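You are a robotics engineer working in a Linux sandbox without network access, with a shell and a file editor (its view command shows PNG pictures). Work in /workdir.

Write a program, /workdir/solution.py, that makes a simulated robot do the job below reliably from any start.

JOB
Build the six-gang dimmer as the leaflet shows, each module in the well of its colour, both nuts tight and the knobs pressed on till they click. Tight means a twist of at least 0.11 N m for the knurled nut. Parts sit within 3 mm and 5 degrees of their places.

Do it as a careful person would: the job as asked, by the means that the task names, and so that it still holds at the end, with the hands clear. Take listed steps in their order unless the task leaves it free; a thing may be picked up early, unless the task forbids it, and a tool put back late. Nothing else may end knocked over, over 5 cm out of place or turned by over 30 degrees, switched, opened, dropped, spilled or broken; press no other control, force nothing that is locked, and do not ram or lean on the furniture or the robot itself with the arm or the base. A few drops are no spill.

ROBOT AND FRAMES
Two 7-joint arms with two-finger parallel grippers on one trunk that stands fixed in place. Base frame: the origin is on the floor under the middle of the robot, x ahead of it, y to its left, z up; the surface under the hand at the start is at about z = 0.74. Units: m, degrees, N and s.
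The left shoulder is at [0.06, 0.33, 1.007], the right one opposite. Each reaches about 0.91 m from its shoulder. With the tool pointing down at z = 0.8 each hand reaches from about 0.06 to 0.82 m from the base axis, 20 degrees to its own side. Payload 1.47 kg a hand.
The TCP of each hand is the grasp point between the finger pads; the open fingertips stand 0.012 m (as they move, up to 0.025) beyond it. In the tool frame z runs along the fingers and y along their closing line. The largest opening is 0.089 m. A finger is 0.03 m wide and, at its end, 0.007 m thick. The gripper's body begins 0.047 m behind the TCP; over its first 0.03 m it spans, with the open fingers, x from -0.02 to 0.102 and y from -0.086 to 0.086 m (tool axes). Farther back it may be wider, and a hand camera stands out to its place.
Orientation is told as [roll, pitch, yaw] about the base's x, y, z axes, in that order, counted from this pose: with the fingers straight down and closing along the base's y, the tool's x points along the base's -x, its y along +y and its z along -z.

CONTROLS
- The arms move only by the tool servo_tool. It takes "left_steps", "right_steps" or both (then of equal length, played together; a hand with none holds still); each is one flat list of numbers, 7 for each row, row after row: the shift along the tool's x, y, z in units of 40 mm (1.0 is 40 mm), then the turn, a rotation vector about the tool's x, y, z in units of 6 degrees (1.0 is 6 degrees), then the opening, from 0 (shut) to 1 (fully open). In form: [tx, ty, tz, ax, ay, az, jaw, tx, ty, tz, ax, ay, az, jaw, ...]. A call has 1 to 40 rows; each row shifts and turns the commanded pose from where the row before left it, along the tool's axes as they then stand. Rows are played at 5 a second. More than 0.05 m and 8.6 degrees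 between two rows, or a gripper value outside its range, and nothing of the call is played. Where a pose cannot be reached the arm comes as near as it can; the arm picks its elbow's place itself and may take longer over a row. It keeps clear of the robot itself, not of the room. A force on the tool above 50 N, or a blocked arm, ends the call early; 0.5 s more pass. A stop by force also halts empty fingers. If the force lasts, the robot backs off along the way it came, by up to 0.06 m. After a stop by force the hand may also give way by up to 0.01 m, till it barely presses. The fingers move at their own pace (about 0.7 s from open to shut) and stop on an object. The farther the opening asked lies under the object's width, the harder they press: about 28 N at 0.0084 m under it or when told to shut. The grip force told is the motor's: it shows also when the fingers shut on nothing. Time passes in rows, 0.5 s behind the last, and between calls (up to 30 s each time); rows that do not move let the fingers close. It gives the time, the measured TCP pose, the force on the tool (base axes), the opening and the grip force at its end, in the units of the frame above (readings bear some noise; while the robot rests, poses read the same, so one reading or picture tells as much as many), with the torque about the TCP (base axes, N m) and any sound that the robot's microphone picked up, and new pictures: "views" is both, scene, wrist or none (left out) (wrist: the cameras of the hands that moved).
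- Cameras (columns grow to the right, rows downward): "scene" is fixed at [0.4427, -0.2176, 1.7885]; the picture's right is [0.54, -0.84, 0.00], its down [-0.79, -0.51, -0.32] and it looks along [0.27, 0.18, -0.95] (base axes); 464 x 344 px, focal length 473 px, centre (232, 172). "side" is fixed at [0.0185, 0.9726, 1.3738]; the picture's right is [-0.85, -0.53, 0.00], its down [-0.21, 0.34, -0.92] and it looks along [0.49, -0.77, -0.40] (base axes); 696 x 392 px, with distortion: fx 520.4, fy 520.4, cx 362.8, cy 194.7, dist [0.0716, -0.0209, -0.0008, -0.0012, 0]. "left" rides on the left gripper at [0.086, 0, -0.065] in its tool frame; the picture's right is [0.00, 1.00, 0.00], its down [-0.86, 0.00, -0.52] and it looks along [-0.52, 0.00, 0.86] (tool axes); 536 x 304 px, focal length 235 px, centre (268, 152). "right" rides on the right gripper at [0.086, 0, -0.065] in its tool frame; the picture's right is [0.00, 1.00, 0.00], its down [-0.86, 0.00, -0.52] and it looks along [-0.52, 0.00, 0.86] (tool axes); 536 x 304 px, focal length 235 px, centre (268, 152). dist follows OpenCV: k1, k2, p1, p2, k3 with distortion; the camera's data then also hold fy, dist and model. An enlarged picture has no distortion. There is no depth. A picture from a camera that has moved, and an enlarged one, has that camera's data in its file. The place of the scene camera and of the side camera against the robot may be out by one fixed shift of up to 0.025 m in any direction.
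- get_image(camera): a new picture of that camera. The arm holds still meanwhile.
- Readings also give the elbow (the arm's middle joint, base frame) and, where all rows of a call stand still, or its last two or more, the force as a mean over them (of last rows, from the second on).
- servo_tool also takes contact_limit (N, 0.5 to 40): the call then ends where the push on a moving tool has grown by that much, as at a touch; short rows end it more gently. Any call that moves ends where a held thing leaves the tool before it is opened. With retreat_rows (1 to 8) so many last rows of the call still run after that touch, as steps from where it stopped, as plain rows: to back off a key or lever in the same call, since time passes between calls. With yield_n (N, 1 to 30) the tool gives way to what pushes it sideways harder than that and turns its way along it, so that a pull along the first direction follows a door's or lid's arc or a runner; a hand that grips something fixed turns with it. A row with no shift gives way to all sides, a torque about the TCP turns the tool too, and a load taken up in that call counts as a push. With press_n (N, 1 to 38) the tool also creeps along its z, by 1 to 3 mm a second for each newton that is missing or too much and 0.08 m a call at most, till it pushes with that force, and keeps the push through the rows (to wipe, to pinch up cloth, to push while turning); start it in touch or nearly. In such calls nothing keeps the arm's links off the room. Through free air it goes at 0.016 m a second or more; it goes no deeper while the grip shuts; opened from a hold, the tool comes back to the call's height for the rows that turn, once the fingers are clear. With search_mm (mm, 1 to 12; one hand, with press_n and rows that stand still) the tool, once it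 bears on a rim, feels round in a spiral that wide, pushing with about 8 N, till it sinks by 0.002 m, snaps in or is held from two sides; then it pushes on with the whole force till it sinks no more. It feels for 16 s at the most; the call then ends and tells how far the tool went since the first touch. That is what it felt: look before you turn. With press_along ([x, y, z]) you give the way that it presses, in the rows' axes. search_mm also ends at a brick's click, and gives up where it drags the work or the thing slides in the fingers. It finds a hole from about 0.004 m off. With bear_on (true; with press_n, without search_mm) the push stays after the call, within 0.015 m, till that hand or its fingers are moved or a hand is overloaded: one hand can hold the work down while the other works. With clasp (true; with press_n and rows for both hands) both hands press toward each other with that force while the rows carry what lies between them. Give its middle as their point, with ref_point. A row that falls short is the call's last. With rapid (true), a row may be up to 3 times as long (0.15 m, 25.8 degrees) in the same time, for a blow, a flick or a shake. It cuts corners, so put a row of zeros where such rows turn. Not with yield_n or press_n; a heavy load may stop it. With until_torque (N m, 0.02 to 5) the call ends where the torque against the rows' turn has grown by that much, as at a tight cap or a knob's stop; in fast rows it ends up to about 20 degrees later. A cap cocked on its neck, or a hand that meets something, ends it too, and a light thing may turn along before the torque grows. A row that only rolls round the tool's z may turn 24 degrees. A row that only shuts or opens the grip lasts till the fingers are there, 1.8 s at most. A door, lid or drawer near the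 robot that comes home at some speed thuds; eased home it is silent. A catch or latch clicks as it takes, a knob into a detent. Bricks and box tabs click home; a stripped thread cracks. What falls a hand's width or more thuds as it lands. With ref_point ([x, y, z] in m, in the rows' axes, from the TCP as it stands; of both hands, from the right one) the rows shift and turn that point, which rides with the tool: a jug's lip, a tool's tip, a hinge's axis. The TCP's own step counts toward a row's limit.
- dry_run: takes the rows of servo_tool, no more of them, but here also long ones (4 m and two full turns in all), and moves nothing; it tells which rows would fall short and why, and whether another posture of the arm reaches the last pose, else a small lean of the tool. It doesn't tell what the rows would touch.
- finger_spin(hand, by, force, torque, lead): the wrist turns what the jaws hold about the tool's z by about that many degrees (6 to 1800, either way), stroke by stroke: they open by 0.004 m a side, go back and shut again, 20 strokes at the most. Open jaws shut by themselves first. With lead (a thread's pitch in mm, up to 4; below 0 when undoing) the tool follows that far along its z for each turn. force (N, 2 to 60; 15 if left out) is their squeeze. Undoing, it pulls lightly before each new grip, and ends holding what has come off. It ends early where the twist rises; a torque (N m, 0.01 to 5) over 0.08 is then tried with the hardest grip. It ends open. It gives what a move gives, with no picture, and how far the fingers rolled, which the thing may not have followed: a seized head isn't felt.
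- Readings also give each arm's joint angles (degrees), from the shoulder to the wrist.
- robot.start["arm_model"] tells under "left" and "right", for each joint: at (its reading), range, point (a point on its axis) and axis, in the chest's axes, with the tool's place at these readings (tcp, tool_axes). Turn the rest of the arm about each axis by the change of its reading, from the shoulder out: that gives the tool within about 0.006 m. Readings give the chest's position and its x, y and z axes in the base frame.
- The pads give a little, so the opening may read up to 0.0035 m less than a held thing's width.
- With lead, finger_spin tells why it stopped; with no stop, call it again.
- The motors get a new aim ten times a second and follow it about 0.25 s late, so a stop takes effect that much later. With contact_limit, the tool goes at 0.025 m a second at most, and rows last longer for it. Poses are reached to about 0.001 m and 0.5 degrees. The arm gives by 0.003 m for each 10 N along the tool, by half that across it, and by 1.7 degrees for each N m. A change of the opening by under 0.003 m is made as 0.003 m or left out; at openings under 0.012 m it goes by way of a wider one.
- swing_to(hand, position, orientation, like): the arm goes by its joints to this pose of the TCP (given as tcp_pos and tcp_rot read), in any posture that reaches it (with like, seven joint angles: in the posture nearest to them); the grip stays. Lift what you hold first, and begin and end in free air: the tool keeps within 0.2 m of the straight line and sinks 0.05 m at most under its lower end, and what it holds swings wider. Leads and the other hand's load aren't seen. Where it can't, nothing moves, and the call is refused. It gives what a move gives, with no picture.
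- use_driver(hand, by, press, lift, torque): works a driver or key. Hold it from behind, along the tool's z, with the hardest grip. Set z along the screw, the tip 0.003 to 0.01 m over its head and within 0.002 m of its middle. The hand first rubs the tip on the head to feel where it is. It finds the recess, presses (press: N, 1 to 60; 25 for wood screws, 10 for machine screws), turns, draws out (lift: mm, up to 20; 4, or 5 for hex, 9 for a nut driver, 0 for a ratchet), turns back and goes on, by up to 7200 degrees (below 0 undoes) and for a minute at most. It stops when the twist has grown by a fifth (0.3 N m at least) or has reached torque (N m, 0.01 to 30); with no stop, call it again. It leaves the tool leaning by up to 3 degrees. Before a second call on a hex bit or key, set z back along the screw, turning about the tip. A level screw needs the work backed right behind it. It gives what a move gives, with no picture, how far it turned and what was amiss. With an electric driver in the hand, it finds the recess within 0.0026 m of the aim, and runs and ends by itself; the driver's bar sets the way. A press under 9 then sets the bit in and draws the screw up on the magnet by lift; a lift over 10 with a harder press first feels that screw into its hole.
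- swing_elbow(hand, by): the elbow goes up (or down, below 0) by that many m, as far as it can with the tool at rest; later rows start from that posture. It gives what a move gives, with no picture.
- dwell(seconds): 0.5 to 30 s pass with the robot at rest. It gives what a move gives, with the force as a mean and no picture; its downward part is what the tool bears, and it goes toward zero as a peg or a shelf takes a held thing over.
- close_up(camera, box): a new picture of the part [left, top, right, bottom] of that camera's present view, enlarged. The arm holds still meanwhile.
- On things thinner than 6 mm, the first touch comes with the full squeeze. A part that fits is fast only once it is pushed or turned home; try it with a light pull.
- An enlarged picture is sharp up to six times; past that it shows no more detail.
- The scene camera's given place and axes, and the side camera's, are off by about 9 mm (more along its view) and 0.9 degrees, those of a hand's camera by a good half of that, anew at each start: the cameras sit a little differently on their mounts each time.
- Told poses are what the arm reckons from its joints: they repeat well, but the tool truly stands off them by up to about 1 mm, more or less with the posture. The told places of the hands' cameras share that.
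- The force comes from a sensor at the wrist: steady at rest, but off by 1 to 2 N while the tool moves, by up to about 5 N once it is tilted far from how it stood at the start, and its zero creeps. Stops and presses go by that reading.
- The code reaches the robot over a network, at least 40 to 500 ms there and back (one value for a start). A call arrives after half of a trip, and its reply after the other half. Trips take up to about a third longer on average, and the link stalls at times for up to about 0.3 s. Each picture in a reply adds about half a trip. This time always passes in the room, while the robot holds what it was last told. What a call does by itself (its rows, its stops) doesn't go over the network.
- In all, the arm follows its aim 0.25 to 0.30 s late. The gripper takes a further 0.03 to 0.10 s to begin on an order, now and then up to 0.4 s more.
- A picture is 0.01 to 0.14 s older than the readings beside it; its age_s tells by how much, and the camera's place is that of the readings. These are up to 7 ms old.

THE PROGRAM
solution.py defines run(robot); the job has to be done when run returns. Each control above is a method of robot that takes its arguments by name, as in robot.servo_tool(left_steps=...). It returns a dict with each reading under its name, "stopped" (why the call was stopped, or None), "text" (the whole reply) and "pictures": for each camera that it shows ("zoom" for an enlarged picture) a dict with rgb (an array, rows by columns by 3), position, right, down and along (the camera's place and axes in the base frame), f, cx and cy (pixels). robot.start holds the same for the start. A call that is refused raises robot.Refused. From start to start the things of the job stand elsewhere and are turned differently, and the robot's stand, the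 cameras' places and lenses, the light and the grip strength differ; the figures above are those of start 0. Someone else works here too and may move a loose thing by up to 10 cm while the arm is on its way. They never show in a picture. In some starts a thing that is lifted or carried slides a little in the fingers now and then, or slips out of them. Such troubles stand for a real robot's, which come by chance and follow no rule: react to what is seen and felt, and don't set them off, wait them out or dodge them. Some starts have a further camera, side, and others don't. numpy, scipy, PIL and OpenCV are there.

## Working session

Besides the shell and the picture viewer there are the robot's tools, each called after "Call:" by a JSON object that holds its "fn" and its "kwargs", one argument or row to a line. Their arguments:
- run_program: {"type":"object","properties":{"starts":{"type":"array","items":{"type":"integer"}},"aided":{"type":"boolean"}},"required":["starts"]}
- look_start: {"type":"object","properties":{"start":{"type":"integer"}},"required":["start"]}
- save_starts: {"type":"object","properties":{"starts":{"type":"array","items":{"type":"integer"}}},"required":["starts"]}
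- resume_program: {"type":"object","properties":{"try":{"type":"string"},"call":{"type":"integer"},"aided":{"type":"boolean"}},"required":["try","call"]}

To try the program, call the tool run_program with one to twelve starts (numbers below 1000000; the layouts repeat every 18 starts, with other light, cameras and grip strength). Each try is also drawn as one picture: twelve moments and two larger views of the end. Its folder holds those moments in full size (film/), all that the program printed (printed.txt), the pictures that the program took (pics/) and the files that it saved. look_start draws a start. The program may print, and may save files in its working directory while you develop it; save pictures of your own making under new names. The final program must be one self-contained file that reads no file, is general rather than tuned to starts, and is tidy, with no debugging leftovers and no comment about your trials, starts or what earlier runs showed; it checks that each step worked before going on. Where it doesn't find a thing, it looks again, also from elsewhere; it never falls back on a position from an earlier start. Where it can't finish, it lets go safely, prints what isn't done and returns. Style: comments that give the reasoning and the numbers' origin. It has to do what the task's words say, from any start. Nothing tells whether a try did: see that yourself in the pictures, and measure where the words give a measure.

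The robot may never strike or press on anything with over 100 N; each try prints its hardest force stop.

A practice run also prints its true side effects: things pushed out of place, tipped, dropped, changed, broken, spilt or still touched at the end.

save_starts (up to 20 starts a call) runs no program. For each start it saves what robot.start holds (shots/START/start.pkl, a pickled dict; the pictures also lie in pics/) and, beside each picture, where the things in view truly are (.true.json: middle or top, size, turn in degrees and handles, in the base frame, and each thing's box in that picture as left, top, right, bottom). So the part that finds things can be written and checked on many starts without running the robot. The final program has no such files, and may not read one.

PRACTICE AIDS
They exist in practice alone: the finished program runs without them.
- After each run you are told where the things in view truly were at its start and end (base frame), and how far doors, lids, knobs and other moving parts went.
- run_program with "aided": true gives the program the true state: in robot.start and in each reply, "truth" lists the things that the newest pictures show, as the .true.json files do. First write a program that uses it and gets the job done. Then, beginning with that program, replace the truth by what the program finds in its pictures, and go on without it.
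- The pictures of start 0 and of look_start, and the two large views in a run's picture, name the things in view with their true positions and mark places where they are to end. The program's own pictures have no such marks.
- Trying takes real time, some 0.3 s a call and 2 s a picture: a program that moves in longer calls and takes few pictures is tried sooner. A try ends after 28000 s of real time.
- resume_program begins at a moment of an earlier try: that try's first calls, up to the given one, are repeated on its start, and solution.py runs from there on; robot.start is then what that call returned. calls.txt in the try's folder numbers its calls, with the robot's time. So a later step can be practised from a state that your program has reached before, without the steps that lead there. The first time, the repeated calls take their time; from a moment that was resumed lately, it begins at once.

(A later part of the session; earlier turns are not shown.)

Call:
{"fn": "run_program", "kwargs": {
  "starts": [251,240,270,111,112,113]
}}

```text
start 251: the program ran to its end; ended at 4018 s after 2300 calls; force stops 0; side effects: none; picture: runs/036_start251/film.png
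truly, at the start (base frame, m): dimmer module middle [0.463, -0.185, 0.762], turned 79.0 degrees; dimmer module middle [0.647, -0.282, 0.762], turned 146.0 degrees; dimmer module middle [0.842, -0.079, 0.762], turned 116.0 degrees; dimmer module middle [0.583, -0.359, 0.762], turned 112.0 degrees; dimmer module middle [0.446, 0.149, 0.762], turned -29.0 degrees; dimmer module middle [0.444, 0.024, 0.762], turned -29.0 degrees; faceplate middle [0.596, 0.353, 0.775], turned -119.0 degrees; knurled nut middle [0.452, 0.234, 0.747], turned 119.0 degrees; knurled nut middle [0.739, 0.129, 0.747], turned -172.0 degrees; dimmer knob middle [0.637, -0.218, 0.748], turned 2.0 degrees; dimmer knob middle [0.693, -0.03, 0.748], turned -117.0 degrees; dimmer knob middle [0.53, -0.144, 0.748], turned 8.0 degrees; dimmer knob middle [0.818, 0.039, 0.748], turned 159.0 degrees; dimmer knob middle [0.756, 0.226, 0.748], turned -133.0 degrees; dimmer knob middle [0.712, 0.415, 0.748], turned -160.0 degrees; plate rest middle [0.596, 0.353, 0.758], turned -119.0 degrees
truly, at the end (base frame, m): dimmer module middle [0.58, 0.156, 0.766], turned 90.0 degrees; dimmer module middle [0.64, 0.12, 0.766], turned -90.0 degrees; dimmer module middle [0.64, 0.155, 0.766], turned 90.0 degrees; dimmer module middle [0.58, 0.084, 0.766], turned -90.0 degrees; dimmer module middle [0.58, 0.12, 0.766], turned -90.0 degrees; dimmer module middle [0.64, 0.084, 0.766], turned -90.0 degrees; faceplate middle [0.61, 0.12, 0.773], turned 90.0 degrees; knurled nut middle [0.61, 0.059, 0.788], turned 17.0 degrees; knurled nut middle [0.61, 0.181, 0.788], turned 37.0 degrees; dimmer knob middle [0.59, 0.031, 0.752], turned 4.0 degrees; dimmer knob middle [0.58, 0.12, 0.786], turned -177.0 degrees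; dimmer knob middle [0.58, 0.084, 0.786], turned -145.0 degrees; dimmer knob middle [0.64, 0.12, 0.786], turned 63.0 degrees; dimmer knob middle [0.664, 0.214, 0.748], turned -179.0 degrees; dimmer knob middle [0.64, 0.084, 0.786], turned 110.0 degrees; plate rest middle [0.596, 0.353, 0.758], turned -119.0 degrees
143 s: the part slipped out of the fingers
693 s: the part slipped out of the fingers (sabotage)
816 s: the part slipped out of the fingers (sabotage)
998 s: the part slipped out of the fingers (sabotage)
1056 s: the part slipped out of the fingers (sabotage)
1219 s: the part slipped out of the fingers (sabotage)
1436 s: the part slipped out of the fingers (sabotage)
1604 s: the part slipped out of the fingers (sabotage)
1946 s: the fingers did not find the knob
2004 s: the part slipped out of the fingers (sabotage)
2241 s: the part slipped out of the fingers (sabotage)
2442 s: the part slipped out of the fingers (sabotage)
2639 s: no part that is needed can be taken
2838 s: no part that is needed can be taken
3037 s: no part that is needed can be taken
3224 s: no part that is needed can be taken
3402 s: no part that is needed can be taken
3549 s: no part that is needed can be taken
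3720 s: no part that is needed can be taken
3876 s: no part that is needed can be taken
3948 s: no part that is needed can be taken
Not fitted: knob, knob
t=4018 cpu=556 pics=985

start 240: the program ran to its end; ended at 1736 s after 1045 calls; force stops 0; side effects: none; picture: runs/036_start240/film.png
truly, at the start (base frame, m): dimmer module middle [0.91, -0.296, 0.762], turned 158.0 degrees; dimmer module middle [0.778, 0.046, 0.762], turned 163.0 degrees; dimmer module middle [0.535, -0.427, 0.762], turned -5.0 degrees; dimmer module middle [0.426, -0.026, 0.762], turned 11.0 degrees; dimmer module middle [0.562, -0.125, 0.762], turned -22.0 degrees; dimmer module middle [0.644, -0.31, 0.762], turned 33.0 degrees; faceplate middle [0.582, 0.284, 0.775], turned -126.0 degrees; knurled nut middle [0.855, -0.338, 0.747], turned -20.0 degrees; knurled nut middle [0.669, -0.426, 0.747], turned -145.0 degrees; dimmer knob middle [0.625, -0.136, 0.748], turned 21.0 degrees; dimmer knob middle [0.623, -0.211, 0.748], turned -120.0 degrees; dimmer knob middle [0.729, -0.431, 0.748], turned 175.0 degrees; dimmer knob middle [0.751, 0.186, 0.748], turned -13.0 degrees; dimmer knob middle [0.711, 0.367, 0.748], turned 42.0 degrees; dimmer knob middle [0.632, 0.17, 0.748], turned -12.0 degrees; plate rest middle [0.582, 0.284, 0.758], turned -126.0 degrees
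truly, at the end (base frame, m): dimmer module middle [0.64, -0.015, 0.766], turned -90.0 degrees; dimmer module middle [0.64, 0.02, 0.766], turned 90.0 degrees; dimmer module middle [0.64, 0.055, 0.766], turned 90.0 degrees; dimmer module middle [0.58, -0.015, 0.766], turned -90.0 degrees; dimmer module middle [0.58, 0.02, 0.766], turned -90.0 degrees; dimmer module middle [0.58, 0.056, 0.766], turned 90.0 degrees; faceplate middle [0.611, 0.02, 0.773], turned -90.0 degrees; knurled nut middle [0.61, -0.041, 0.788], turned 90.0 degrees; knurled nut middle [0.61, 0.081, 0.788], turned -34.0 degrees; dimmer knob middle [0.64, 0.02, 0.786], turned 141.0 degrees; dimmer knob middle [0.64, 0.055, 0.786], turned 4.0 degrees; dimmer knob middle [0.58, 0.056, 0.786], turned -91.0 degrees; dimmer knob middle [0.64, -0.015, 0.786], turned -87.0 degrees; dimmer knob middle [0.58, -0.015, 0.786], turned 79.0 degrees; dimmer knob middle [0.58, 0.02, 0.786], turned -83.0 degrees; plate rest middle [0.582, 0.284, 0.758], turned -126.0 degrees
399 s: the part slipped out of the fingers (sabotage)
494 s: the part slipped out of the fingers (sabotage)
584 s: the part slipped out of the fingers (sabotage)
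760 s: the part slipped out of the fingers (sabotage)
846 s: the part slipped out of the fingers (sabotage)
972 s: the part slipped out of the fingers (sabotage)
1073 s: the part slipped out of the fingers (sabotage)
1168 s: the part slipped out of the fingers (sabotage)
1259 s: the part slipped out of the fingers (sabotage)
1476 s: the part slipped out of the fingers (sabotage)
The dimmer is built.
t=1736 cpu=158 pics=403

start 270: the program ran to its end; ended at 2512 s after 1274 calls; force stops 0; side effects: none; picture: runs/036_start270/film.png
truly, at the start (base frame, m): dimmer module middle [0.696, -0.157, 0.762], turned -91.0 degrees; dimmer module middle [0.746, -0.217, 0.762], turned 164.0 degrees; dimmer module middle [0.762, -0.135, 0.762], turned -15.0 degrees; dimmer module middle [0.652, -0.234, 0.762], turned 109.0 degrees; dimmer module middle [0.711, -0.409, 0.762], turned -151.0 degrees; dimmer module middle [0.499, 0.111, 0.762], turned 8.0 degrees; faceplate middle [0.71, 0.166, 0.775], turned -115.0 degrees; knurled nut middle [0.582, -0.107, 0.747], turned -75.0 degrees; knurled nut middle [0.457, 0.05, 0.747], turned 106.0 degrees; dimmer knob middle [0.591, -0.269, 0.748], turned -36.0 degrees; dimmer knob middle [0.793, 0.038, 0.748], turned -28.0 degrees; dimmer knob middle [0.5, -0.156, 0.748], turned 20.0 degrees; dimmer knob middle [0.721, 0.291, 0.748], turned -48.0 degrees; dimmer knob middle [0.815, 0.353, 0.748], turned 112.0 degrees; dimmer knob middle [0.551, 0.213, 0.748], turned 53.0 degrees; plate rest middle [0.71, 0.166, 0.758], turned -115.0 degrees
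truly, at the end (base frame, m): dimmer module middle [0.58, 0.055, 0.766], turned -90.0 degrees; dimmer module middle [0.64, 0.02, 0.766], turned -90.0 degrees; dimmer module middle [0.64, 0.056, 0.766], turned 90.0 degrees; dimmer module middle [0.58, -0.015, 0.766], turned -90.0 degrees; dimmer module middle [0.58, 0.02, 0.766], turned -90.0 degrees; dimmer module middle [0.64, -0.015, 0.766], turned -90.0 degrees; faceplate middle [0.61, 0.02, 0.773], turned -90.0 degrees; knurled nut middle [0.61, -0.041, 0.788], turned -23.0 degrees; knurled nut middle [0.61, 0.081, 0.788], turned 151.0 degrees; dimmer knob middle [0.58, 0.055, 0.786], turned 55.0 degrees; dimmer knob middle [0.64, 0.056, 0.786], turned -102.0 degrees; dimmer knob middle [0.58, -0.015, 0.786], turned -25.0 degrees; dimmer knob middle [0.58, 0.02, 0.786], turned -138.0 degrees; dimmer knob middle [0.64, 0.02, 0.786], turned -45.0 degrees; dimmer knob middle [0.64, -0.015, 0.786], turned -45.0 degrees
290 s: the part slipped out of the fingers
579 s: the part slipped out of the fingers (sabotage)
703 s: the part slipped out of the fingers (sabotage)
952 s: the part slipped out of the fingers (sabotage)
1157 s: the part slipped out of the fingers
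1383 s: the part slipped out of the fingers
1575 s: the part slipped out of the fingers (sabotage)
1810 s: the part slipped out of the fingers (sabotage)
1995 s: the part slipped out of the fingers (sabotage)
2239 s: the part slipped out of the fingers (sabotage)
2378 s: the part slipped out of the fingers (sabotage)
The dimmer is built.
t=2511 cpu=285 pics=469

start 111: the program ran to its end; ended at 3373 s after 2042 calls; force stops 0; side effects: none; picture: runs/036_start111/film.png
truly, at the start (base frame, m): dimmer module middle [0.783, 0.056, 0.762], turned 133.0 degrees; dimmer module middle [0.643, -0.078, 0.762], turned -179.0 degrees; dimmer module middle [0.628, -0.413, 0.762], turned -65.0 degrees; dimmer module middle [0.723, 0.076, 0.762], turned -93.0 degrees; dimmer module middle [0.542, -0.26, 0.762], turned -70.0 degrees; dimmer module middle [0.734, -0.238, 0.762], turned -170.0 degrees; faceplate middle [0.608, 0.301, 0.775], turned -79.0 degrees; knurled nut middle [0.741, 0.148, 0.747], turned 45.0 degrees; dimmer knob middle [0.524, -0.108, 0.748], turned 153.0 degrees; dimmer knob middle [0.544, -0.192, 0.748], turned 53.0 degrees; dimmer knob middle [0.743, -0.07, 0.748], turned 128.0 degrees; dimmer knob middle [0.743, 0.231, 0.748], turned 162.0 degrees; dimmer knob middle [0.568, 0.188, 0.748], turned 103.0 degrees; dimmer knob middle [0.652, 0.181, 0.748], turned -31.0 degrees; plate rest middle [0.608, 0.301, 0.758], turned -79.0 degrees
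truly, at the end (base frame, m): dimmer module middle [0.64, 0.035, 0.766], turned 90.0 degrees; dimmer module middle [0.58, 0.07, 0.766], turned -90.0 degrees; dimmer module middle [0.58, 0.035, 0.766], turned 90.0 degrees; dimmer module middle [0.64, 0.106, 0.766], turned -90.0 degrees; dimmer module middle [0.64, 0.07, 0.766], turned 90.0 degrees; dimmer module middle [0.58, 0.105, 0.766], turned -90.0 degrees; faceplate middle [0.61, 0.07, 0.773], turned -90.0 degrees; knurled nut middle [0.61, 0.131, 0.788], turned -29.0 degrees; knurled nut middle [0.61, 0.009, 0.788], turned 126.0 degrees; dimmer knob middle [0.58, 0.035, 0.786], turned 109.0 degrees; dimmer knob middle [0.557, -0.022, 0.752], turned 134.0 degrees; dimmer knob middle [0.58, 0.105, 0.786], turned -156.0 degrees; dimmer knob middle [0.64, 0.07, 0.786], turned 14.0 degrees; dimmer knob middle [0.64, 0.035, 0.786], turned -156.0 degrees; dimmer knob middle [0.58, 0.07, 0.786], turned -29.0 degrees; plate rest middle [0.608, 0.301, 0.758], turned -79.0 degrees
349 s: the part slipped out of the fingers (sabotage)
557 s: the part slipped out of the fingers (sabotage)
695 s: the part slipped out of the fingers (sabotage)
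885 s: the part slipped out of the fingers (sabotage)
1054 s: the part slipped out of the fingers (sabotage)
1156 s: the part slipped out of the fingers (sabotage)
1245 s: the part slipped out of the fingers (sabotage)
1364 s: the part slipped out of the fingers (sabotage)
1474 s: the part slipped out of the fingers (sabotage)
1648 s: the part slipped out of the fingers (sabotage)
1744 s: the fingers did not find the knob
1944 s: no part that is needed can be taken
2007 s: no part that is needed can be taken
2074 s: no part that is needed can be taken
2143 s: no part that is needed can be taken
2215 s: no part that is needed can be taken
2287 s: no part that is needed can be taken
2356 s: no part that is needed can be taken
2430 s: no part that is needed can be taken
2501 s: no part that is needed can be taken
2570 s: no part that is needed can be taken
2644 s: no part that is needed can be taken
2712 s: no part that is needed can be taken
2783 s: no part that is needed can be taken
2856 s: no part that is needed can be taken
2929 s: no part that is needed can be taken
2999 s: no part that is needed can be taken
3071 s: no part that is needed can be taken
3146 s: no part that is needed can be taken
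3217 s: no part that is needed can be taken
3291 s: no part that is needed can be taken
Not fitted: knob
t=3373 cpu=373 pics=838

start 112: the program ran to its end; ended at 4233 s after 2226 calls; force stops 0; side effects: none; picture: runs/036_start112/film.png
truly, at the start (base frame, m): dimmer module middle [0.711, -0.242, 0.762], turned -157.0 degrees; dimmer module middle [0.58, -0.437, 0.762], turned -175.0 degrees; dimmer module middle [0.729, -0.037, 0.762], turned -116.0 degrees; dimmer module middle [0.817, -0.161, 0.762], turned 109.0 degrees; dimmer module middle [0.745, -0.11, 0.762], turned 126.0 degrees; dimmer module middle [0.443, 0.03, 0.762], turned 84.0 degrees; faceplate middle [0.581, 0.278, 0.775], turned -55.0 degrees; knurled nut middle [0.732, 0.072, 0.747], turned -14.0 degrees; knurled nut middle [0.454, -0.096, 0.747], turned 12.0 degrees; dimmer knob middle [0.795, 0.116, 0.748], turned 47.0 degrees; dimmer knob middle [0.682, -0.185, 0.748], turned 160.0 degrees; dimmer knob middle [0.712, 0.119, 0.748], turned -59.0 degrees; dimmer knob middle [0.53, 0.131, 0.748], turned -83.0 degrees; dimmer knob middle [0.497, 0.079, 0.748], turned 4.0 degrees; dimmer knob middle [0.709, 0.253, 0.748], turned 121.0 degrees; plate rest middle [0.581, 0.278, 0.758], turned -55.0 degrees
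truly, at the end (base frame, m): dimmer module middle [0.58, 0.056, 0.766], turned -90.0 degrees; dimmer module middle [0.58, 0.02, 0.766], turned -90.0 degrees; dimmer module middle [0.64, 0.056, 0.766], turned -90.0 degrees; dimmer module middle [0.58, -0.016, 0.766], turned -90.0 degrees; dimmer module middle [0.64, 0.02, 0.766], turned -90.0 degrees; dimmer module middle [0.64, -0.016, 0.766], turned 90.0 degrees; faceplate middle [0.61, 0.02, 0.773], turned -90.0 degrees; knurled nut middle [0.61, 0.081, 0.788], turned -25.0 degrees; knurled nut middle [0.61, -0.041, 0.788], turned -32.0 degrees; dimmer knob middle [0.703, 0.057, 0.748], turned 8.0 degrees; dimmer knob middle [0.58, 0.056, 0.786], turned -124.0 degrees; dimmer knob middle [0.58, 0.02, 0.786], turned -165.0 degrees; dimmer knob middle [0.64, -0.016, 0.786], turned -160.0 degrees; dimmer knob middle [0.64, 0.02, 0.786], turned 49.0 degrees; dimmer knob middle [0.58, -0.016, 0.786], turned 30.0 degrees; plate rest middle [0.581, 0.278, 0.758], turned -55.0 degrees
ken
2718 s: no part that is needed can be taken
2790 s: no part that is needed can be taken
2853 s: no part that is needed can be taken
2918 s: no part that is needed can be taken
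2988 s: no part that is needed can be taken
3050 s: no part that is needed can be taken
3114 s: no part that is needed can be taken
3181 s: no part that is needed can be taken
3244 s: no part that is needed can be taken
3308 s: no part that is needed can be taken
3376 s: no part that is needed can be taken
3433 s: no part that is needed can be taken
3496 s: no part that is needed can be taken
3567 s: no part that is needed can be taken
3627 s: no part that is needed can be taken
3689 s: no part that is needed can be taken
3696 s: swing_to was refused: it found no way there; nothing moved
3765 s: no part that is needed can be taken
3824 s: no part that is needed can be taken
3887 s: no part that is needed can be taken
3962 s: no part that is needed can be taken
4020 s: no part that is needed can be taken
4082 s: no part that is needed can be taken
4155 s: no part that is needed can be taken
4213 s: no part that is needed can be taken
Traceback (most recent call last):
  File "solution.py", line 1850, in run
    job = Job(robot); main(job)
                      ~~~~^^^^^
  File "solution.py", line 1846, in main
    def main(job): job.build()
                   ~~~~~~~~~^^
  File "solution.py", line 1758, in build
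    self.step()
    ~~~~~~~~~^^
  File "solution.py", line 1731, in step
    self.take_stock()
    ~~~~~~~~~~~~~~~^^
  File "solution.py", line 1787, in g
    try: return f(*a, **k)
                ~^^^^^^^^^
  File "solution.py", line 1409, in take_stock
    views = self.survey()
  File "solution.py", line 1787, in g
    try: return f(*a, **k)
                ~^^^^^^^^^
  File "solution.py", line 1312, in survey
    self.travel(arm, arm.within_reach(Pose(place, tool_axes(0, CAMERA_PITCH))))
    ~~~~~~~~~~~^^^^^^^^^^^^^^^^^^^^^^^^^^^^^^^^^^^^^^^^^^^^^^^^^^^^^^^^^^^^^^^^
  File "solution.py", line 1787, in g
    try: return f(*a, **k)
                ~^^^^^^^^^
  File "solution.py", line 1258, in travel
    self.park(other)
    ~~~~~~~~~^^^^^^^
  File "solution.py", line 1843, in park
    if self.link.readings['time_s'] > STATE.get('limit', 3000) and not STATE.get('over'): STATE['over'] = 1; raise TimeoutError
                                                                                                             ^^^^^^^^^^^^^^^^^^
TimeoutError

t=4232 cpu=385 pics=890

start 113: the program ran to its end; ended at 2027 s after 1042 calls; force stops 0; side effects: none; picture: runs/036_start113/film.png
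truly, at the start (base frame, m): dimmer module middle [0.449, -0.384, 0.762], turned 88.0 degrees; dimmer module middle [0.742, -0.173, 0.762], turned -149.0 degrees; dimmer module middle [0.673, -0.274, 0.762], turned 6.0 degrees; dimmer module middle [0.704, -0.088, 0.762], turned 149.0 degrees; dimmer module middle [0.796, -0.288, 0.762], turned 89.0 degrees; dimmer module middle [0.522, -0.17, 0.762], turned -110.0 degrees; faceplate middle [0.649, 0.252, 0.775], turned -124.0 degrees; knurled nut middle [0.778, -0.038, 0.747], turned -98.0 degrees; knurled nut middle [0.512, -0.109, 0.747], turned 34.0 degrees; dimmer knob middle [0.525, -0.44, 0.748], turned 121.0 degrees; dimmer knob middle [0.807, -0.194, 0.748], turned -95.0 degrees; dimmer knob middle [0.762, -0.085, 0.748], turned -157.0 degrees; dimmer knob middle [0.611, 0.381, 0.748], turned 131.0 degrees; dimmer knob middle [0.838, 0.282, 0.748], turned 53.0 degrees; dimmer knob middle [0.718, 0.083, 0.748], turned 68.0 degrees; plate rest middle [0.649, 0.252, 0.758], turned -124.0 degrees
truly, at the end (base frame, m): dimmer module middle [0.64, -0.015, 0.766], turned -90.0 degrees; dimmer module middle [0.58, 0.021, 0.766], turned -90.0 degrees; dimmer module middle [0.58, -0.016, 0.766], turned 90.0 degrees; dimmer module middle [0.64, 0.056, 0.766], turned -90.0 degrees; dimmer module middle [0.64, 0.02, 0.766], turned 90.0 degrees; dimmer module middle [0.58, 0.056, 0.766], turned -90.0 degrees; faceplate middle [0.61, 0.02, 0.773], turned -90.0 degrees; knurled nut middle [0.61, 0.081, 0.788], turned -136.0 degrees; knurled nut middle [0.61, -0.041, 0.788], turned 94.0 degrees; dimmer knob middle [0.58, 0.056, 0.786], turned -130.0 degrees; dimmer knob middle [0.58, -0.016, 0.786], turned -12.0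 degrees; dimmer knob middle [0.64, 0.056, 0.786], turned -82.0 degrees; dimmer knob middle [0.58, 0.021, 0.786], turned 81.0 degrees; dimmer knob middle [0.64, 0.02, 0.786], turned -9.0 degrees; dimmer knob middle [0.64, -0.015, 0.786], turned 80.0 degrees; plate rest middle [0.649, 0.252, 0.758], turned -124.0 degrees
363 s: no knob stands at [ 0.61 -0.08]
487 s: the part slipped out of the fingers (sabotage)
626 s: the part slipped out of the fingers (sabotage)
725 s: the part slipped out of the fingers (sabotage)
832 s: the part slipped out of the fingers (sabotage)
1013 s: the part slipped out of the fingers (sabotage)
1239 s: the part slipped out of the fingers (sabotage)
1445 s: the part slipped out of the fingers (sabotage)
1718 s: the part slipped out of the fingers (sabotage)
1958 s: the part slipped out of the fingers (sabotage)
The dimmer is built.
t=2026 cpu=185 pics=369
```

```bash
cd /workdir; ls; ls runs | tail -20; wc -l src/*.py; ls dev
```

```text
dev
pics
runs
shots
solution.py
src
src_old_028
start0
033_start103
033_start107
034_start100
034_start101
034_start103
034_start107
035_start216
035_start232
035_start241
035_start246
035_start251
035_start261
035_start272
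035_start274
036_start111
036_start112
036_start113
036_start240
036_start251
036_start270
  160 src/p0_head.py
  384 src/p1_vision.py
  126 src/p1z_fallen.py
  236 src/p2_arm.py
  315 src/p3_plan.py
  554 src/p4_job.py
 1775 total
build.py
c1.py
d1.py
d1a.py
d1b.py
dl.py
ds.py
e1.py
e2.py
e3.py
e4.py
e5.py
e6.py
e7.py
e8.py
e9.py
ed.py
fit0.py
fit1.py
fit2.py
fit3.py
fit4.py
he.npy
hooks.py
lay.py
lg.sh
lim.py
loc.py
mk.sh
mk2.sh
mock.py
mont.py
off.py
sab.py
sab2.py
sab3.py
show.py
t1.py
t10.py
t11.py
t12.py
t13.py
t14.py
t15.py
t16.py
t17.py
t18.py
t19.py
t2.py
t20.py
t3.py
t4.py
t5.py
t6.py
t7.py
t8.py
t9.py
v2.npy
x1.py
xl2.py
xlib.py
```

```bash
cd /workdir; cat src/p0_head.py src/p1_vision.py
```

```text
"""Build the six-gang dimmer: six modules, the faceplate, two nuts, six knobs.

Everything is found with the hand cameras. They first survey the table, then work out their own
mounting error from several views of the screwed-down box. Each part is looked at again just
before it is taken and once more in the fingers, is lowered by touch, and is checked afterwards.
Lengths are in metres and angles in degrees.
"""
import contextlib
import itertools
import math
from collections import Counter

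import cv2
import numpy as np
from scipy import ndimage
from scipy.optimize import least_squares
from scipy.spatial.transform import Rotation

# The kit's sizes, as enlarged pictures and the fingertips measure them.
TABLE = 0.74
FLOOR = TABLE + 0.004                # the wells' floors, which bear the colour patches
PLATE_SEAT = 0.0327                  # the fitted plate's face above the wells' floors
PLATE_SIZE = 0.164
REST_HEIGHT = TABLE + 0.038          # the plate's face while it lies on its rest
WELLS = np.array([(x, y, 0.0) for y in (-0.03, 0.03) for x in (-0.0356, 0.0, 0.0356)])
STUDS = np.array([(-0.061, 0.0, 0.0), (0.061, 0.0, 0.0)])
HUES = {"red": (-25, 15), "green": (80, 165), "blue": (175, 255), "gold": (25, 75)}
COLOURS = ("red", "green", "blue")

FULL_OPENING = 0.0888
CAMERA_PITCH = 31                    # with the hand leaning by this much its camera looks straight down
CARRY_HEIGHT = TABLE + 0.066         # 12 mm over the tallest thing of the kit, a fitted knob
UP = np.array([0.0, 0.0, 1.0])


class Setback(Exception):
    """A step did not work, and has to begin again with a new look."""


class OutOfReach(Setback):
    """The arm fell short of a pose, though nothing was in its way."""


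# ---------------------------------------------------------------------------------- geometry

def wrap(angle, period=360):
    return (angle + period / 2) % period - period / 2


def heading(angle):
    return np.array([math.cos(math.radians(angle)), math.sin(math.radians(angle)), 0.0])


def bearing(vector):
    return math.degrees(math.atan2(vector[1], vector[0]))


def apart(one, other):
    return math.hypot(one[0] - other[0], one[1] - other[1])


def turn(angle):
    """Rotation about the vertical."""
    return np.column_stack([heading(angle), heading(angle + 90), UP])


def rotation_vector(matrix):
    return Rotation.from_matrix(matrix).as_rotvec()


def tool_axes(facing, lean=0.0):
    """The tool's axes with its camera side toward `facing` and its fingers leaning out that way."""
    sin, cos = math.sin(math.radians(lean)), math.cos(math.radians(lean))
    x, z = heading(facing) * cos + UP * sin, heading(facing) * sin - UP * cos
    return np.column_stack([x, np.cross(z, x), z])


def fingertip(width):
    """How far the tips stand beyond the TCP (12 to 25 mm): each finger swings on a 55 mm link."""
    return math.sqrt(0.055 ** 2 - (width / 2 - 0.009) ** 2) - 0.03


class Pose:
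    """A frame: the place of its origin and its axes as columns. A part's origin is under its middle."""

    def __init__(self, place, axes=np.eye(3)):
        self.place, self.axes = np.array(place, float), axes

    def __call__(self, points):
        return self.place + np.asarray(points) @ self.axes.T

    def __matmul__(self, other):
        return Pose(self(other.place), self.axes @ other.axes)

    def inverse(self):
        return Pose(-self.axes.T @ self.place, self.axes.T)

    def nudged(self, change):
        """Shifted by change[:3] and turned about its origin by the rotation vector change[3:]."""
        return Pose(self.place + change[:3], Rotation.from_rotvec(change[3:]).as_matrix() @ self.axes)

    def moved(self, change):
        """The same along and about its own axes."""
        return self @ Pose(np.zeros(3)).nudged(change)

    def change_to(self, other):
        return np.append(other.place - self.place, rotation_vector(other.axes @ self.axes.T))

    def raised(self, height):
        return Pose(self.place + UP * height, self.axes)

    @property
    def yaw(self):
        return bearing(self.axes[:, 0])

    @property
    def tilt(self):
        return math.degrees(math.acos(np.clip(self.axes[2, 2], -1, 1)))


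class Grid:
    """Square cells over a part of the table; arrays on it are indexed [x, y]."""

    def __init__(self, low, high, cell):
        self.low, self.cell = np.array(low[:2], float), cell
        self.shape = tuple(np.round((np.array(high[:2]) - self.low) / cell).astype(int) + 1)
        self.xy = self.low + cell * np.moveaxis(np.indices(self.shape), 0, -1)

    def points(self, height):
        return np.dstack([self.xy, np.full(self.shape, height)])

    def place(self, index, height=TABLE):
        return np.append(self.low + self.cell * np.asarray(index), height)

    def read(self, array, place):
        index = np.round((place[:2] - self.low) / self.cell).astype(int)
        return array[tuple(np.clip(index, 0, np.array(self.shape) - 1))]

    def shifted(self, array, offset):
        """For each cell, the array's value at `offset` from it."""
        move = np.float32([[1, 0, -offset[1] / self.cell], [0, 1, -offset[0] / self.cell]])
        return cv2.warpAffine(array, move, self.shape[::-1])

    def blur(self, array, sigma):
        return cv2.GaussianBlur(array, (0, 0), sigma / self.cell)

    def morph(self, array, operation, diameter):
        size = 2 * round(diameter / self.cell / 2) + 1
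        disc = cv2.getStructuringElement(cv2.MORPH_ELLIPSE, (size, size))
        return cv2.morphologyEx(np.float32(array), operation, disc)

    def blobs(self, mask, smallest, largest):
        """The middles of the mask's patches whose area lies in that range."""
        _, _, stats, middles = cv2.connectedComponentsWithStats(np.uint8(mask))
        areas = stats[1:, cv2.CC_STAT_AREA] * self.cell ** 2
        return [self.place(middle[::-1]) for middle in middles[1:][(smallest < areas) & (areas < largest)]]


BENCH = Grid((0.28, -0.7), (1.04, 0.66), 0.002)     # the table, as far as the hands can reach

from p0_head import *

# ------------------------------------------------------------------------------------ seeing

class View:
    """A hand camera's picture. The arm's corrections for mount and colour are applied each time it is used."""

    def __init__(self, arm, picture):
        self.arm = arm
        self.raw = cv2.GaussianBlur(np.float32(picture["rgb"]), (0, 0), 0.6)
        axes = np.column_stack([picture[key] for key in ("right", "down", "along")])
        self.told = Pose(picture["position"], Rotation.from_matrix(axes).as_matrix())
        self.focal = picture["f"]
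        self.centre = np.array([picture["cx"], picture["cy"]]) - 0.5     # as an array index
        self.tool = arm.measured
        self.fingers = self.tool(finger_corners(arm.width))

    @property
    def white(self):
        return 255 * self.arm.balance.min()

    @property
    def rgb(self):
        return np.float32(np.minimum(self.raw * self.arm.balance, self.white))     # what is burnt out stays white

    def camera(self, mount=None):
        return self.told.moved(self.arm.mount if mount is None else mount)

    def project(self, points, mount=None):
        local = self.camera(mount).inverse()(points)
        return self.centre + self.focal * local[..., :2] / np.maximum(local[..., 2:], 1e-3)

    def scale(self, place):
        """Pixels for each metre at that place."""
        return self.focal / self.camera().inverse()(place)[2]

    def plan(self, image, grid, height):
        """The image as seen from straight above, for what lies at that height."""
        return sample(image, self.project(grid.points(height)), cv2.BORDER_CONSTANT)

    def unhidden(self):
        """1 where the hand's own fingers are not in the way."""
        mask = np.ones(self.raw.shape[:2], np.float32)
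        for finger in self.fingers:
            cv2.fillConvexPoly(mask, cv2.convexHull(np.int32(self.project(finger))), 0)
        return mask

    def contrast(self):
        """Brightness with the table, the darker part of a wide view, at 1, and white at 2 or more."""
        brightness = self.rgb.mean(2)
        table = np.percentile(brightness[self.unhidden() > 0], 30)
        return 1 + (brightness - table) / min(table, max(self.white - table, 30))

    def colour(self, name):
        """The saturation of the pixels of that hue, damped in the dark, where grain has a hue too."""
        hue, saturation, value = cv2.split(cv2.cvtColor(self.rgb, cv2.COLOR_RGB2HSV))
        low, high = HUES[name]
        return saturation * value / (value + 15) * ((hue - low) % 360 < high - low)


def finger_corners(width):
    """Corners round each finger and round its linkage, in the tool's frame."""
    profiles = (((-0.002, 0.002), (0.011, 0.002), (-0.002, -0.045), (0.017, -0.045)),
                ((0, -0.03), (0.018, -0.03), (-0.002, -0.07), (0.031, -0.07)))
    return np.array([[(x, side * (width / 2 + y), fingertip(width) + z) for x in (-0.017, 0.017) for y, z in profile]
                     for side in (-1, 1) for profile in profiles])


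def sample(image, pixels, border=cv2.BORDER_REPLICATE):
    pixels = np.float32(pixels)
    return cv2.remap(np.float32(image), pixels[..., 0], pixels[..., 1], cv2.INTER_LINEAR, borderMode=border)


def rectangle(size_x, size_y, centre):
    return np.array([(1, 1, 0), (1, -1, 0), (-1, -1, 0), (-1, 1, 0)]) * (size_x / 2, size_y / 2, 0) + centre


def circle(diameter, centre):
    return np.array([heading(angle) for angle in range(0, 360, 10)]) * diameter / 2 + centre


def rings(*profile):
    return np.vstack([circle(diameter, (0, 0, z)) for diameter, z in profile])


def colourful(rgb):
    return (rgb.max(2) - rgb.min(2)) / 100


def pale(rgb):
    """High on white and gold; on red, green and blue two of the three channels are low."""
    return np.median(rgb, 2) / 100


def bright(rgb):
    return rgb.mean(2) / 100


def golden(rgb):
    """High on brass, dark or lit, and on its burnt-out highlights."""
    green, blue = rgb[..., 1], rgb[..., 2]
    return np.clip(np.maximum((green - blue) / (green + 15) / 0.3, (green - 200) / 40), 0, 1)


# A shape is the image in which its edges show, and convex pieces, each with the way that image
# changes across the piece's outline: 1 falls outward, -1 rises, 0 either.
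MODULE_DOTS = [(x, y, 0.03) for x in (-0.007, 0, 0.007) for y in (-0.0142, 0.0142)]
NUT_PROFILE = ((0.0177, 0), (0.0189, 0.0112), (0.012, 0.0135))
SHAPES = {
    "box": (colourful, [(rectangle(0.0177, 0.0277, well), 1) for well in WELLS]),
    "module": (pale, [(rectangle(0.0181, 0.0181, (0, 0, 0.03)), 1)] + [(circle(0.0046, dot), 1) for dot in MODULE_DOTS]),
    "knob": (bright, [(circle(0.0216, (0, 0, 0.016)), 0), (circle(0.0238, (0, 0, 0.0146)), 0)]),
    "nut": (golden, [(np.vstack([circle(diameter, (0, 0, z)) for diameter, z in NUT_PROFILE]), 1)]),
    "plate": (bright, [(rectangle(PLATE_SIZE, PLATE_SIZE, (0, 0, 0)), 1)] + [(circle(0.0118, hole), -1) for hole in WELLS]),
}
# The share of its outline that a shape has to match. A module that is off by one of its dots still matches 0.6.
GOOD_FIT = {"box": 0.75, "module": 0.72, "knob": 0.5, "nut": 0.5, "plate": 0.5}
# A part's body, the height of its middle, and the radius of a ball of about its size.
BODIES = {
    "module": (np.vstack([rectangle(0.027, 0.038, (0, 0, z)) for z in (0, 0.03)]), 0.015, 0.021),
    "knob": (rings((0.0232, 0), (0.024, 0.0146), (0.0216, 0.016)), 0.008, 0.0118),
    "nut": (rings(*NUT_PROFILE), 0.0068, 0.0095),
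}
# The points of a part that can be its lowest.
HULLS = {kind: body for kind, (body, _, _) in BODIES.items()}
HULLS.update(module=np.vstack([HULLS["module"], UP * 0.045]), plate=rectangle(PLATE_SIZE, PLATE_SIZE, UP * -0.006))


def trace(piece, pixels, count):
    """So many points evenly along the outline of a convex piece, and their normals in the picture."""
    hull = cv2.convexHull(np.float32(pixels), returnPoints=False)[:, 0]
    following = np.roll(hull, -1)
    sides = pixels[following] - pixels[hull]
    lengths = np.hypot(*sides.T)
    ends = np.cumsum(lengths)
    along = (np.arange(count) + 0.5) * ends[-1] / count
    side = np.searchsorted(ends, along)
    share = ((ends[side] - along) / lengths[side])[:, None]
    return piece[hull[side]] * share + piece[following[side]] * (1 - share), sides[side, ::-1] * (1, -1) / lengths[side, None]


def outline(view, pieces, pose):
    """Points 1.5 mm apart on the pieces' outlines as the view sees them, their normals in the picture and signs."""
    traces = []
    for piece, sign in pieces:
        pixels = view.project(pose(piece))
        length = cv2.arcLength(cv2.convexHull(np.float32(pixels)), True) / view.scale(pose.place)
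        count = int(np.clip(length / 0.0015, 10, 120))
        traces.append((*trace(piece, pixels, count), np.full(count, sign)))
    return [np.concatenate(each) for each in zip(*traces)]


def edge_strength(image, pixels, normals, signs):
    """The image's step across the outline at pixels[point, trial], counted the way its sign asks."""
    across, along = 0.75 * normals[:, None], normals[:, None, ::-1] * (1, -1)
    fall = sum(sample(image, pixels + k * along - across) - sample(image, pixels + k * along + across) for k in (-1, 0, 1)) / 3
    return np.where(signs[:, None] == 0, abs(fall), fall * signs[:, None])


def fit(kind, view, start, spread, reach=0.003):
    """Lay a shape's outlines on the edges in the view, from at most `reach` off.

    `spread` is how far each of the six pose values may be expected to lie from `start`, in its axes;
    0 holds one fixed. Gives the pose, and the share of the outline that has an edge within 0.3 mm or 0.6 pixels.
    """
    feature, pieces = SHAPES[kind]
    image, spread, scale = feature(view.rgb), np.array(spread, float), view.scale(start.place)
    # First slide the whole outline about: single points would each run to the nearest edge, right or wrong.
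    points, normals, signs = outline(view, pieces, start)
    shifts = np.mgrid[-1:1:41j, -1:1:41j].reshape(2, -1).T * reach * scale
    strength = edge_strength(image, view.project(start(points))[:, None] + shifts, normals, signs)
    shift = shifts[np.argmax(np.sqrt(np.maximum(strength, 0)).sum(0))]
    values = np.zeros(6)
    for leeway in (0.004, 0.004, 0.002) * (reach > 0.01) + (0.001, 0.0007, 0.0005, 0.0004):
        pose = start.moved(values * spread)
        points, normals, signs = outline(view, pieces, pose)
        pixels = view.project(pose(points)) + shift
        steps = np.linspace(-1, 1, 25) * max(leeway * scale, 1.5)
        strength = edge_strength(image, pixels[:, None] + steps[:, None] * normals[:, None], normals, signs)
        best, peak = strength.argmax(1), strength.max(1)
        top = np.maximum(strength - 0.7 * peak[:, None], 0) + 1e-9
        found = pixels + (top @ steps / top.sum(1))[:, None] * normals
        inside = ((pixels > 2) & (pixels < np.array(image.shape[::-1]) - 3)).all(1)
        inside &= sample(view.unhidden(), pixels[None])[0] > 0.5
        sharp = inside & (peak > 0.05) & (0 < best) & (best < len(steps) - 1)

        def misses(trial):
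            return ((view.project(start.moved(trial * spread)(points)) - found) * normals).sum(1)[sharp] / scale

        def residuals(trial):
            # Cauchy's loss: an edge that is hidden or mistaken has little say.
            miss = misses(trial) / (leeway / 2)
            return np.append(np.sign(miss) * np.sqrt(np.log1p(miss ** 2)), trial)

        if shift.any():
            values = least_squares(lambda trial: np.append(misses(trial) / leeway, trial), values, method="lm").x
        values, shift = least_squares(residuals, values, method="lm", max_nfev=100).x, np.zeros(2)
    return start.moved(values * spread), np.sum(abs(misses(values)) < max(0.0003, 0.6 / scale)) / max(inside.sum(), 0.4 * len(inside))


def white_balance(views):
    """The gains that make the table grey; it fills most of the area right before the robot."""
    points = Grid((0.4, -0.35), (0.8, 0.35), 0.01).points(TABLE)
    colours = np.vstack([sample(view.raw, view.project(points))[sample(view.unhidden(), view.project(points), cv2.BORDER_CONSTANT) > 0.99]
                         for view in views])
    shares = np.median(colours / (colours.mean(1, keepdims=True) + 1), 0)
    return shares.mean() / shares


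def solve_mount(sightings, box):
    """The camera's mount error and the box's pose that best explain (view, box pose as seen) pairs.

    Also gives the root mean square of what stays unexplained.
    """
    corners = np.vstack([piece for piece, _ in SHAPES["box"][1]])
    seen = [view.project(pose(corners)) for view, pose in sightings]
    # The mount is out by some 5 mm and 0.3 degrees about each axis; the box stands level at a known height.
    spread = np.array([0.01] * 3 + [0.005] * 3 + [0.02, 0.02, 0.0005, 0, 0, 0.1])

    def residuals(values):
        mount, change = np.split(values * spread, 2)
        misses = [(view.project(box.nudged(change)(corners), mount) - pixels) / view.scale(box.place)
                  for (view, _), pixels in zip(sightings, seen)]
        return np.append(np.ravel(misses) / 0.001, values)

    solution = least_squares(residuals, np.zeros(12), method="lm")
    mount, change = np.split(solution.x * spread, 2)
    return mount, box.nudged(change), 0.001 * np.sqrt(np.mean(solution.fun[:-12] ** 2))


def find_lattice(feature, height):
    """Score and pose of the best six marks at the wells' spacing; the weakest of the six counts."""
    best = (-np.inf, None)
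    for yaw in range(0, 180, 4):
        score = np.min([BENCH.shifted(feature, mark) for mark in WELLS @ turn(yaw).T], 0)
        index = np.unravel_index(np.argmax(score), score.shape)
        if score[index] > best[0]:
            best = (score[index], Pose(BENCH.place(index, height), turn(yaw)))
    return best


def detect_box(view):
    """The box, by the six colour patches in its dark wells."""
    plan = view.plan(sum(view.colour(name) for name in COLOURS), BENCH, FLOOR)
    return find_lattice((BENCH.blur(plan, 0.006) - BENCH.blur(plan, 0.014)) * ~sheets(view), FLOOR)


def detect_plate(views, height=REST_HEIGHT):
    """The plate, by six dark holes that are bright nearly all round. Several views agree only at the right height."""
    holes = 0
    for view in views:
        plan = BENCH.blur(view.plan(bright(view.rgb), BENCH, height), 0.002)
        rim = np.sort([BENCH.shifted(plan, heading(angle) * 0.013) for angle in range(0, 360, 30)], 0)[2]
        holes = holes + BENCH.morph(np.maximum(rim - plan, 0), cv2.MORPH_DILATE, 0.004)
    return find_lattice(holes, height)


def sheets(view):
    """Where the view shows something large and bright (leaflet, plate, floor) in place of the table."""
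    mask = BENCH.morph(view.plan(view.contrast(), BENCH, TABLE) > 1.45, cv2.MORPH_CLOSE, 0.006)
    solid = BENCH.morph(mask, cv2.MORPH_OPEN, 0.016)
    return BENCH.morph(ndimage.binary_fill_holes(BENCH.morph(solid, cv2.MORPH_CLOSE, 0.03)), cv2.MORPH_OPEN, 0.05) > 0


def match_module(view, colour, near):
    """Score and pose of a module's top: a coloured face with a pale square and six gold dots."""
    grid = Grid(near - 0.044, near + 0.044, 0.001)
    plan = view.plan(view.colour(colour), grid, near[2] + 0.03)
    cells = Grid((-0.024, -0.024), (0.024, 0.024), 0.001).xy
    best = (-np.inf, None)
    for yaw in range(0, 180, 4):
        x, y = np.moveaxis(abs(cells @ turn(yaw)[:2, :2]), -1, 0)
        marks = (np.maximum(x, y) < 0.009) | (np.hypot(np.minimum(x, abs(x - 0.007)), y - 0.014) < 0.0022)
        face = (x < 0.0135) & (y < 0.019) & ~marks
        score = cv2.matchTemplate(plan, np.float32(face / face.sum() - marks / marks.sum()), cv2.TM_CCORR)
        index = np.unravel_index(np.argmax(score), score.shape)
        if score[index] > best[0]:
            best = (score[index], Pose(grid.place(np.add(index, 24), near[2]), turn(yaw)))
    return best


class Part:
    """A loose module (with its colour), nut or knob."""

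    def __init__(self, kind, pose, colour=None, sure=False):
        self.kind, self.pose, self.colour = kind, pose, colour
        self.sure = sure          # from straight above one cannot tell, say, a knob that stands on its head
        self.slant = 0.0          # how obliquely it was seen
        self.stuck = False        # it has fallen where no grip reaches it

    @property
    def place(self):
        return self.pose.place

    @property
    def middle(self):
        return self.pose(UP * BODIES[self.kind][1])

    @property
    def stands(self):
        """Upright, and on the table."""
        return bool(self.pose.tilt < 1 and abs(self.place[2] - TABLE) < 0.001)


def detect_parts(view):
    """The modules, nuts and knobs that stand in this view."""
    found = []
    for colour in COLOURS:
        mask = BENCH.morph(view.plan(view.colour(colour), BENCH, TABLE + 0.025) > 0.3, cv2.MORPH_CLOSE, 0.016)
        for middle in BENCH.blobs(mask, 5e-4, 4e-3):
            score, pose = match_module(view, colour, middle)
            if score > 0.1:
                found.append(Part("module", pose, colour))
    gold = BENCH.morph(view.plan(view.colour("gold"), BENCH, TABLE + 0.008) > 0.15, cv2.MORPH_CLOSE, 0.012)
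    round_parts = [Part("nut", Pose(middle)) for middle in BENCH.blobs(BENCH.morph(gold, cv2.MORPH_OPEN, 0.008), 1e-4, 8e-4)]
    # A knob's top is brighter than what lies round it, on all but two of twelve sides.
    plan = BENCH.blur(view.plan(view.contrast(), BENCH, TABLE + 0.016), 0.0015)
    steps = [BENCH.shifted(plan, heading(a) * 0.008) - BENCH.shifted(plan, heading(a) * 0.016) for a in range(0, 360, 30)]
    score = BENCH.blur(np.sort(steps, 0)[2], 0.002)
    peaks = (score > 0.25) & (score >= BENCH.morph(score, cv2.MORPH_DILATE, 0.03))
    round_parts += [Part("knob", Pose(BENCH.place(index))) for index in np.argwhere(peaks)]
    for part in round_parts:    # a module's top has gold and bright marks, and a nut is bright too
        pixel = view.project(part.place + UP * 0.01)
        if all(np.linalg.norm(view.project(other.place + UP * height) - pixel) > size * view.scale(part.place)
               for other in found for height, size in [(0.03, 0.026) if other.kind == "module" else (0.01, 0.016)]):
            found.append(part)
    camera = view.camera().place
    for part in found:
        part.slant = apart(part.place, camera) / (camera[2] - TABLE)
    whole = BENCH.morph(view.plan(view.unhidden(), BENCH, TABLE + 0.015) > 0.99, cv2.MORPH_ERODE, 0.026) * ~sheets(view)
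    return [part for part in found if BENCH.read(whole, part.place)]


def detect_marks(views):
    """For each cell, how much it stands out from the table round it, in most of the views that show it."""
    layers = []
    for view in views:
        plan = view.plan(np.log(view.rgb + 10), BENCH, TABLE + 0.01)
        detail = abs(BENCH.blur(plan, 0.0015) - BENCH.blur(plan, 0.006)).max(2)
        whole = BENCH.morph(view.plan(view.unhidden(), BENCH, TABLE + 0.01) > 0.99, cv2.MORPH_ERODE, 0.044)
        layers.append(np.ma.array(BENCH.blur(detail, 0.005), mask=whole == 0))
    return np.ma.median(np.ma.stack(layers), 0).filled(0)


def shared(views, feature):
    """The cells of the table's plane that have the feature in every view that shows them."""
    common, seen = np.ones(BENCH.shape, bool), np.zeros(BENCH.shape, bool)
    for view in views:
        visible = view.plan(view.unhidden(), BENCH, TABLE) > 0.99
        common &= ~visible | (view.plan(feature(view), BENCH, TABLE) > 0.5)
        seen |= visible
    return common & seen


def detect_table(views):
    """For each cell, how far it lies inside the table: the hull of the largest plain grey area."""
    bare = shared(views, lambda view: (abs(view.contrast() - 1) < 0.45) & (colourful(view.rgb) < 0.2))
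    labels, _ = ndimage.label(BENCH.morph(bare, cv2.MORPH_OPEN, 0.02))
    cells = np.argwhere(labels == np.argmax(np.bincount(labels.ravel())[1:]) + 1)
    inside = cv2.fillConvexPoly(np.zeros(BENCH.shape, np.uint8), cv2.convexHull(np.int32(cells[:, ::-1])), 1)
    return ndimage.distance_transform_edt(np.pad(inside, 1))[1:-1, 1:-1] * BENCH.cell


def detect_leaflet(views, plate):
    """Pose (x pointing back from the middle of its foot) and width of the leaning leaflet, or None.

    Each view throws the leaflet onto another part of the table; its footprint is what they all share.
    """
    covered = shared(views, lambda view: view.contrast() > 1.3)
    beside_plate = np.linalg.norm(BENCH.xy - plate.place[:2], axis=2) > 0.125
    labels, count = ndimage.label(BENCH.morph(covered & beside_plate, cv2.MORPH_OPEN, 0.006))
    best = None
    for label in range(1, count + 1):
        cells = BENCH.xy[labels == label]
        cells = cells[cells[:, 0] < cells[:, 0].min() + 0.08]     # farther back it merges with the wall
        back = min(np.arange(-15, 15, 0.5), key=lambda yaw: np.mean(cells @ heading(yaw)[:2]) - np.min(cells @ heading(yaw)[:2]))
        local = cells @ turn(back)[:2, :2]
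        low, high = local.min(0), local.max(0)
        width = high[1] - low[1]
        # The floor beside the table is bright as well, but it comes up to the robot.
        if width > 0.25 and low[0] > 0.5 and (best is None or width > best[1]):
            best = (Pose(turn(back) @ (low[0], (low[1] + high[1]) / 2, TABLE), turn(back)), width)
    return best
```

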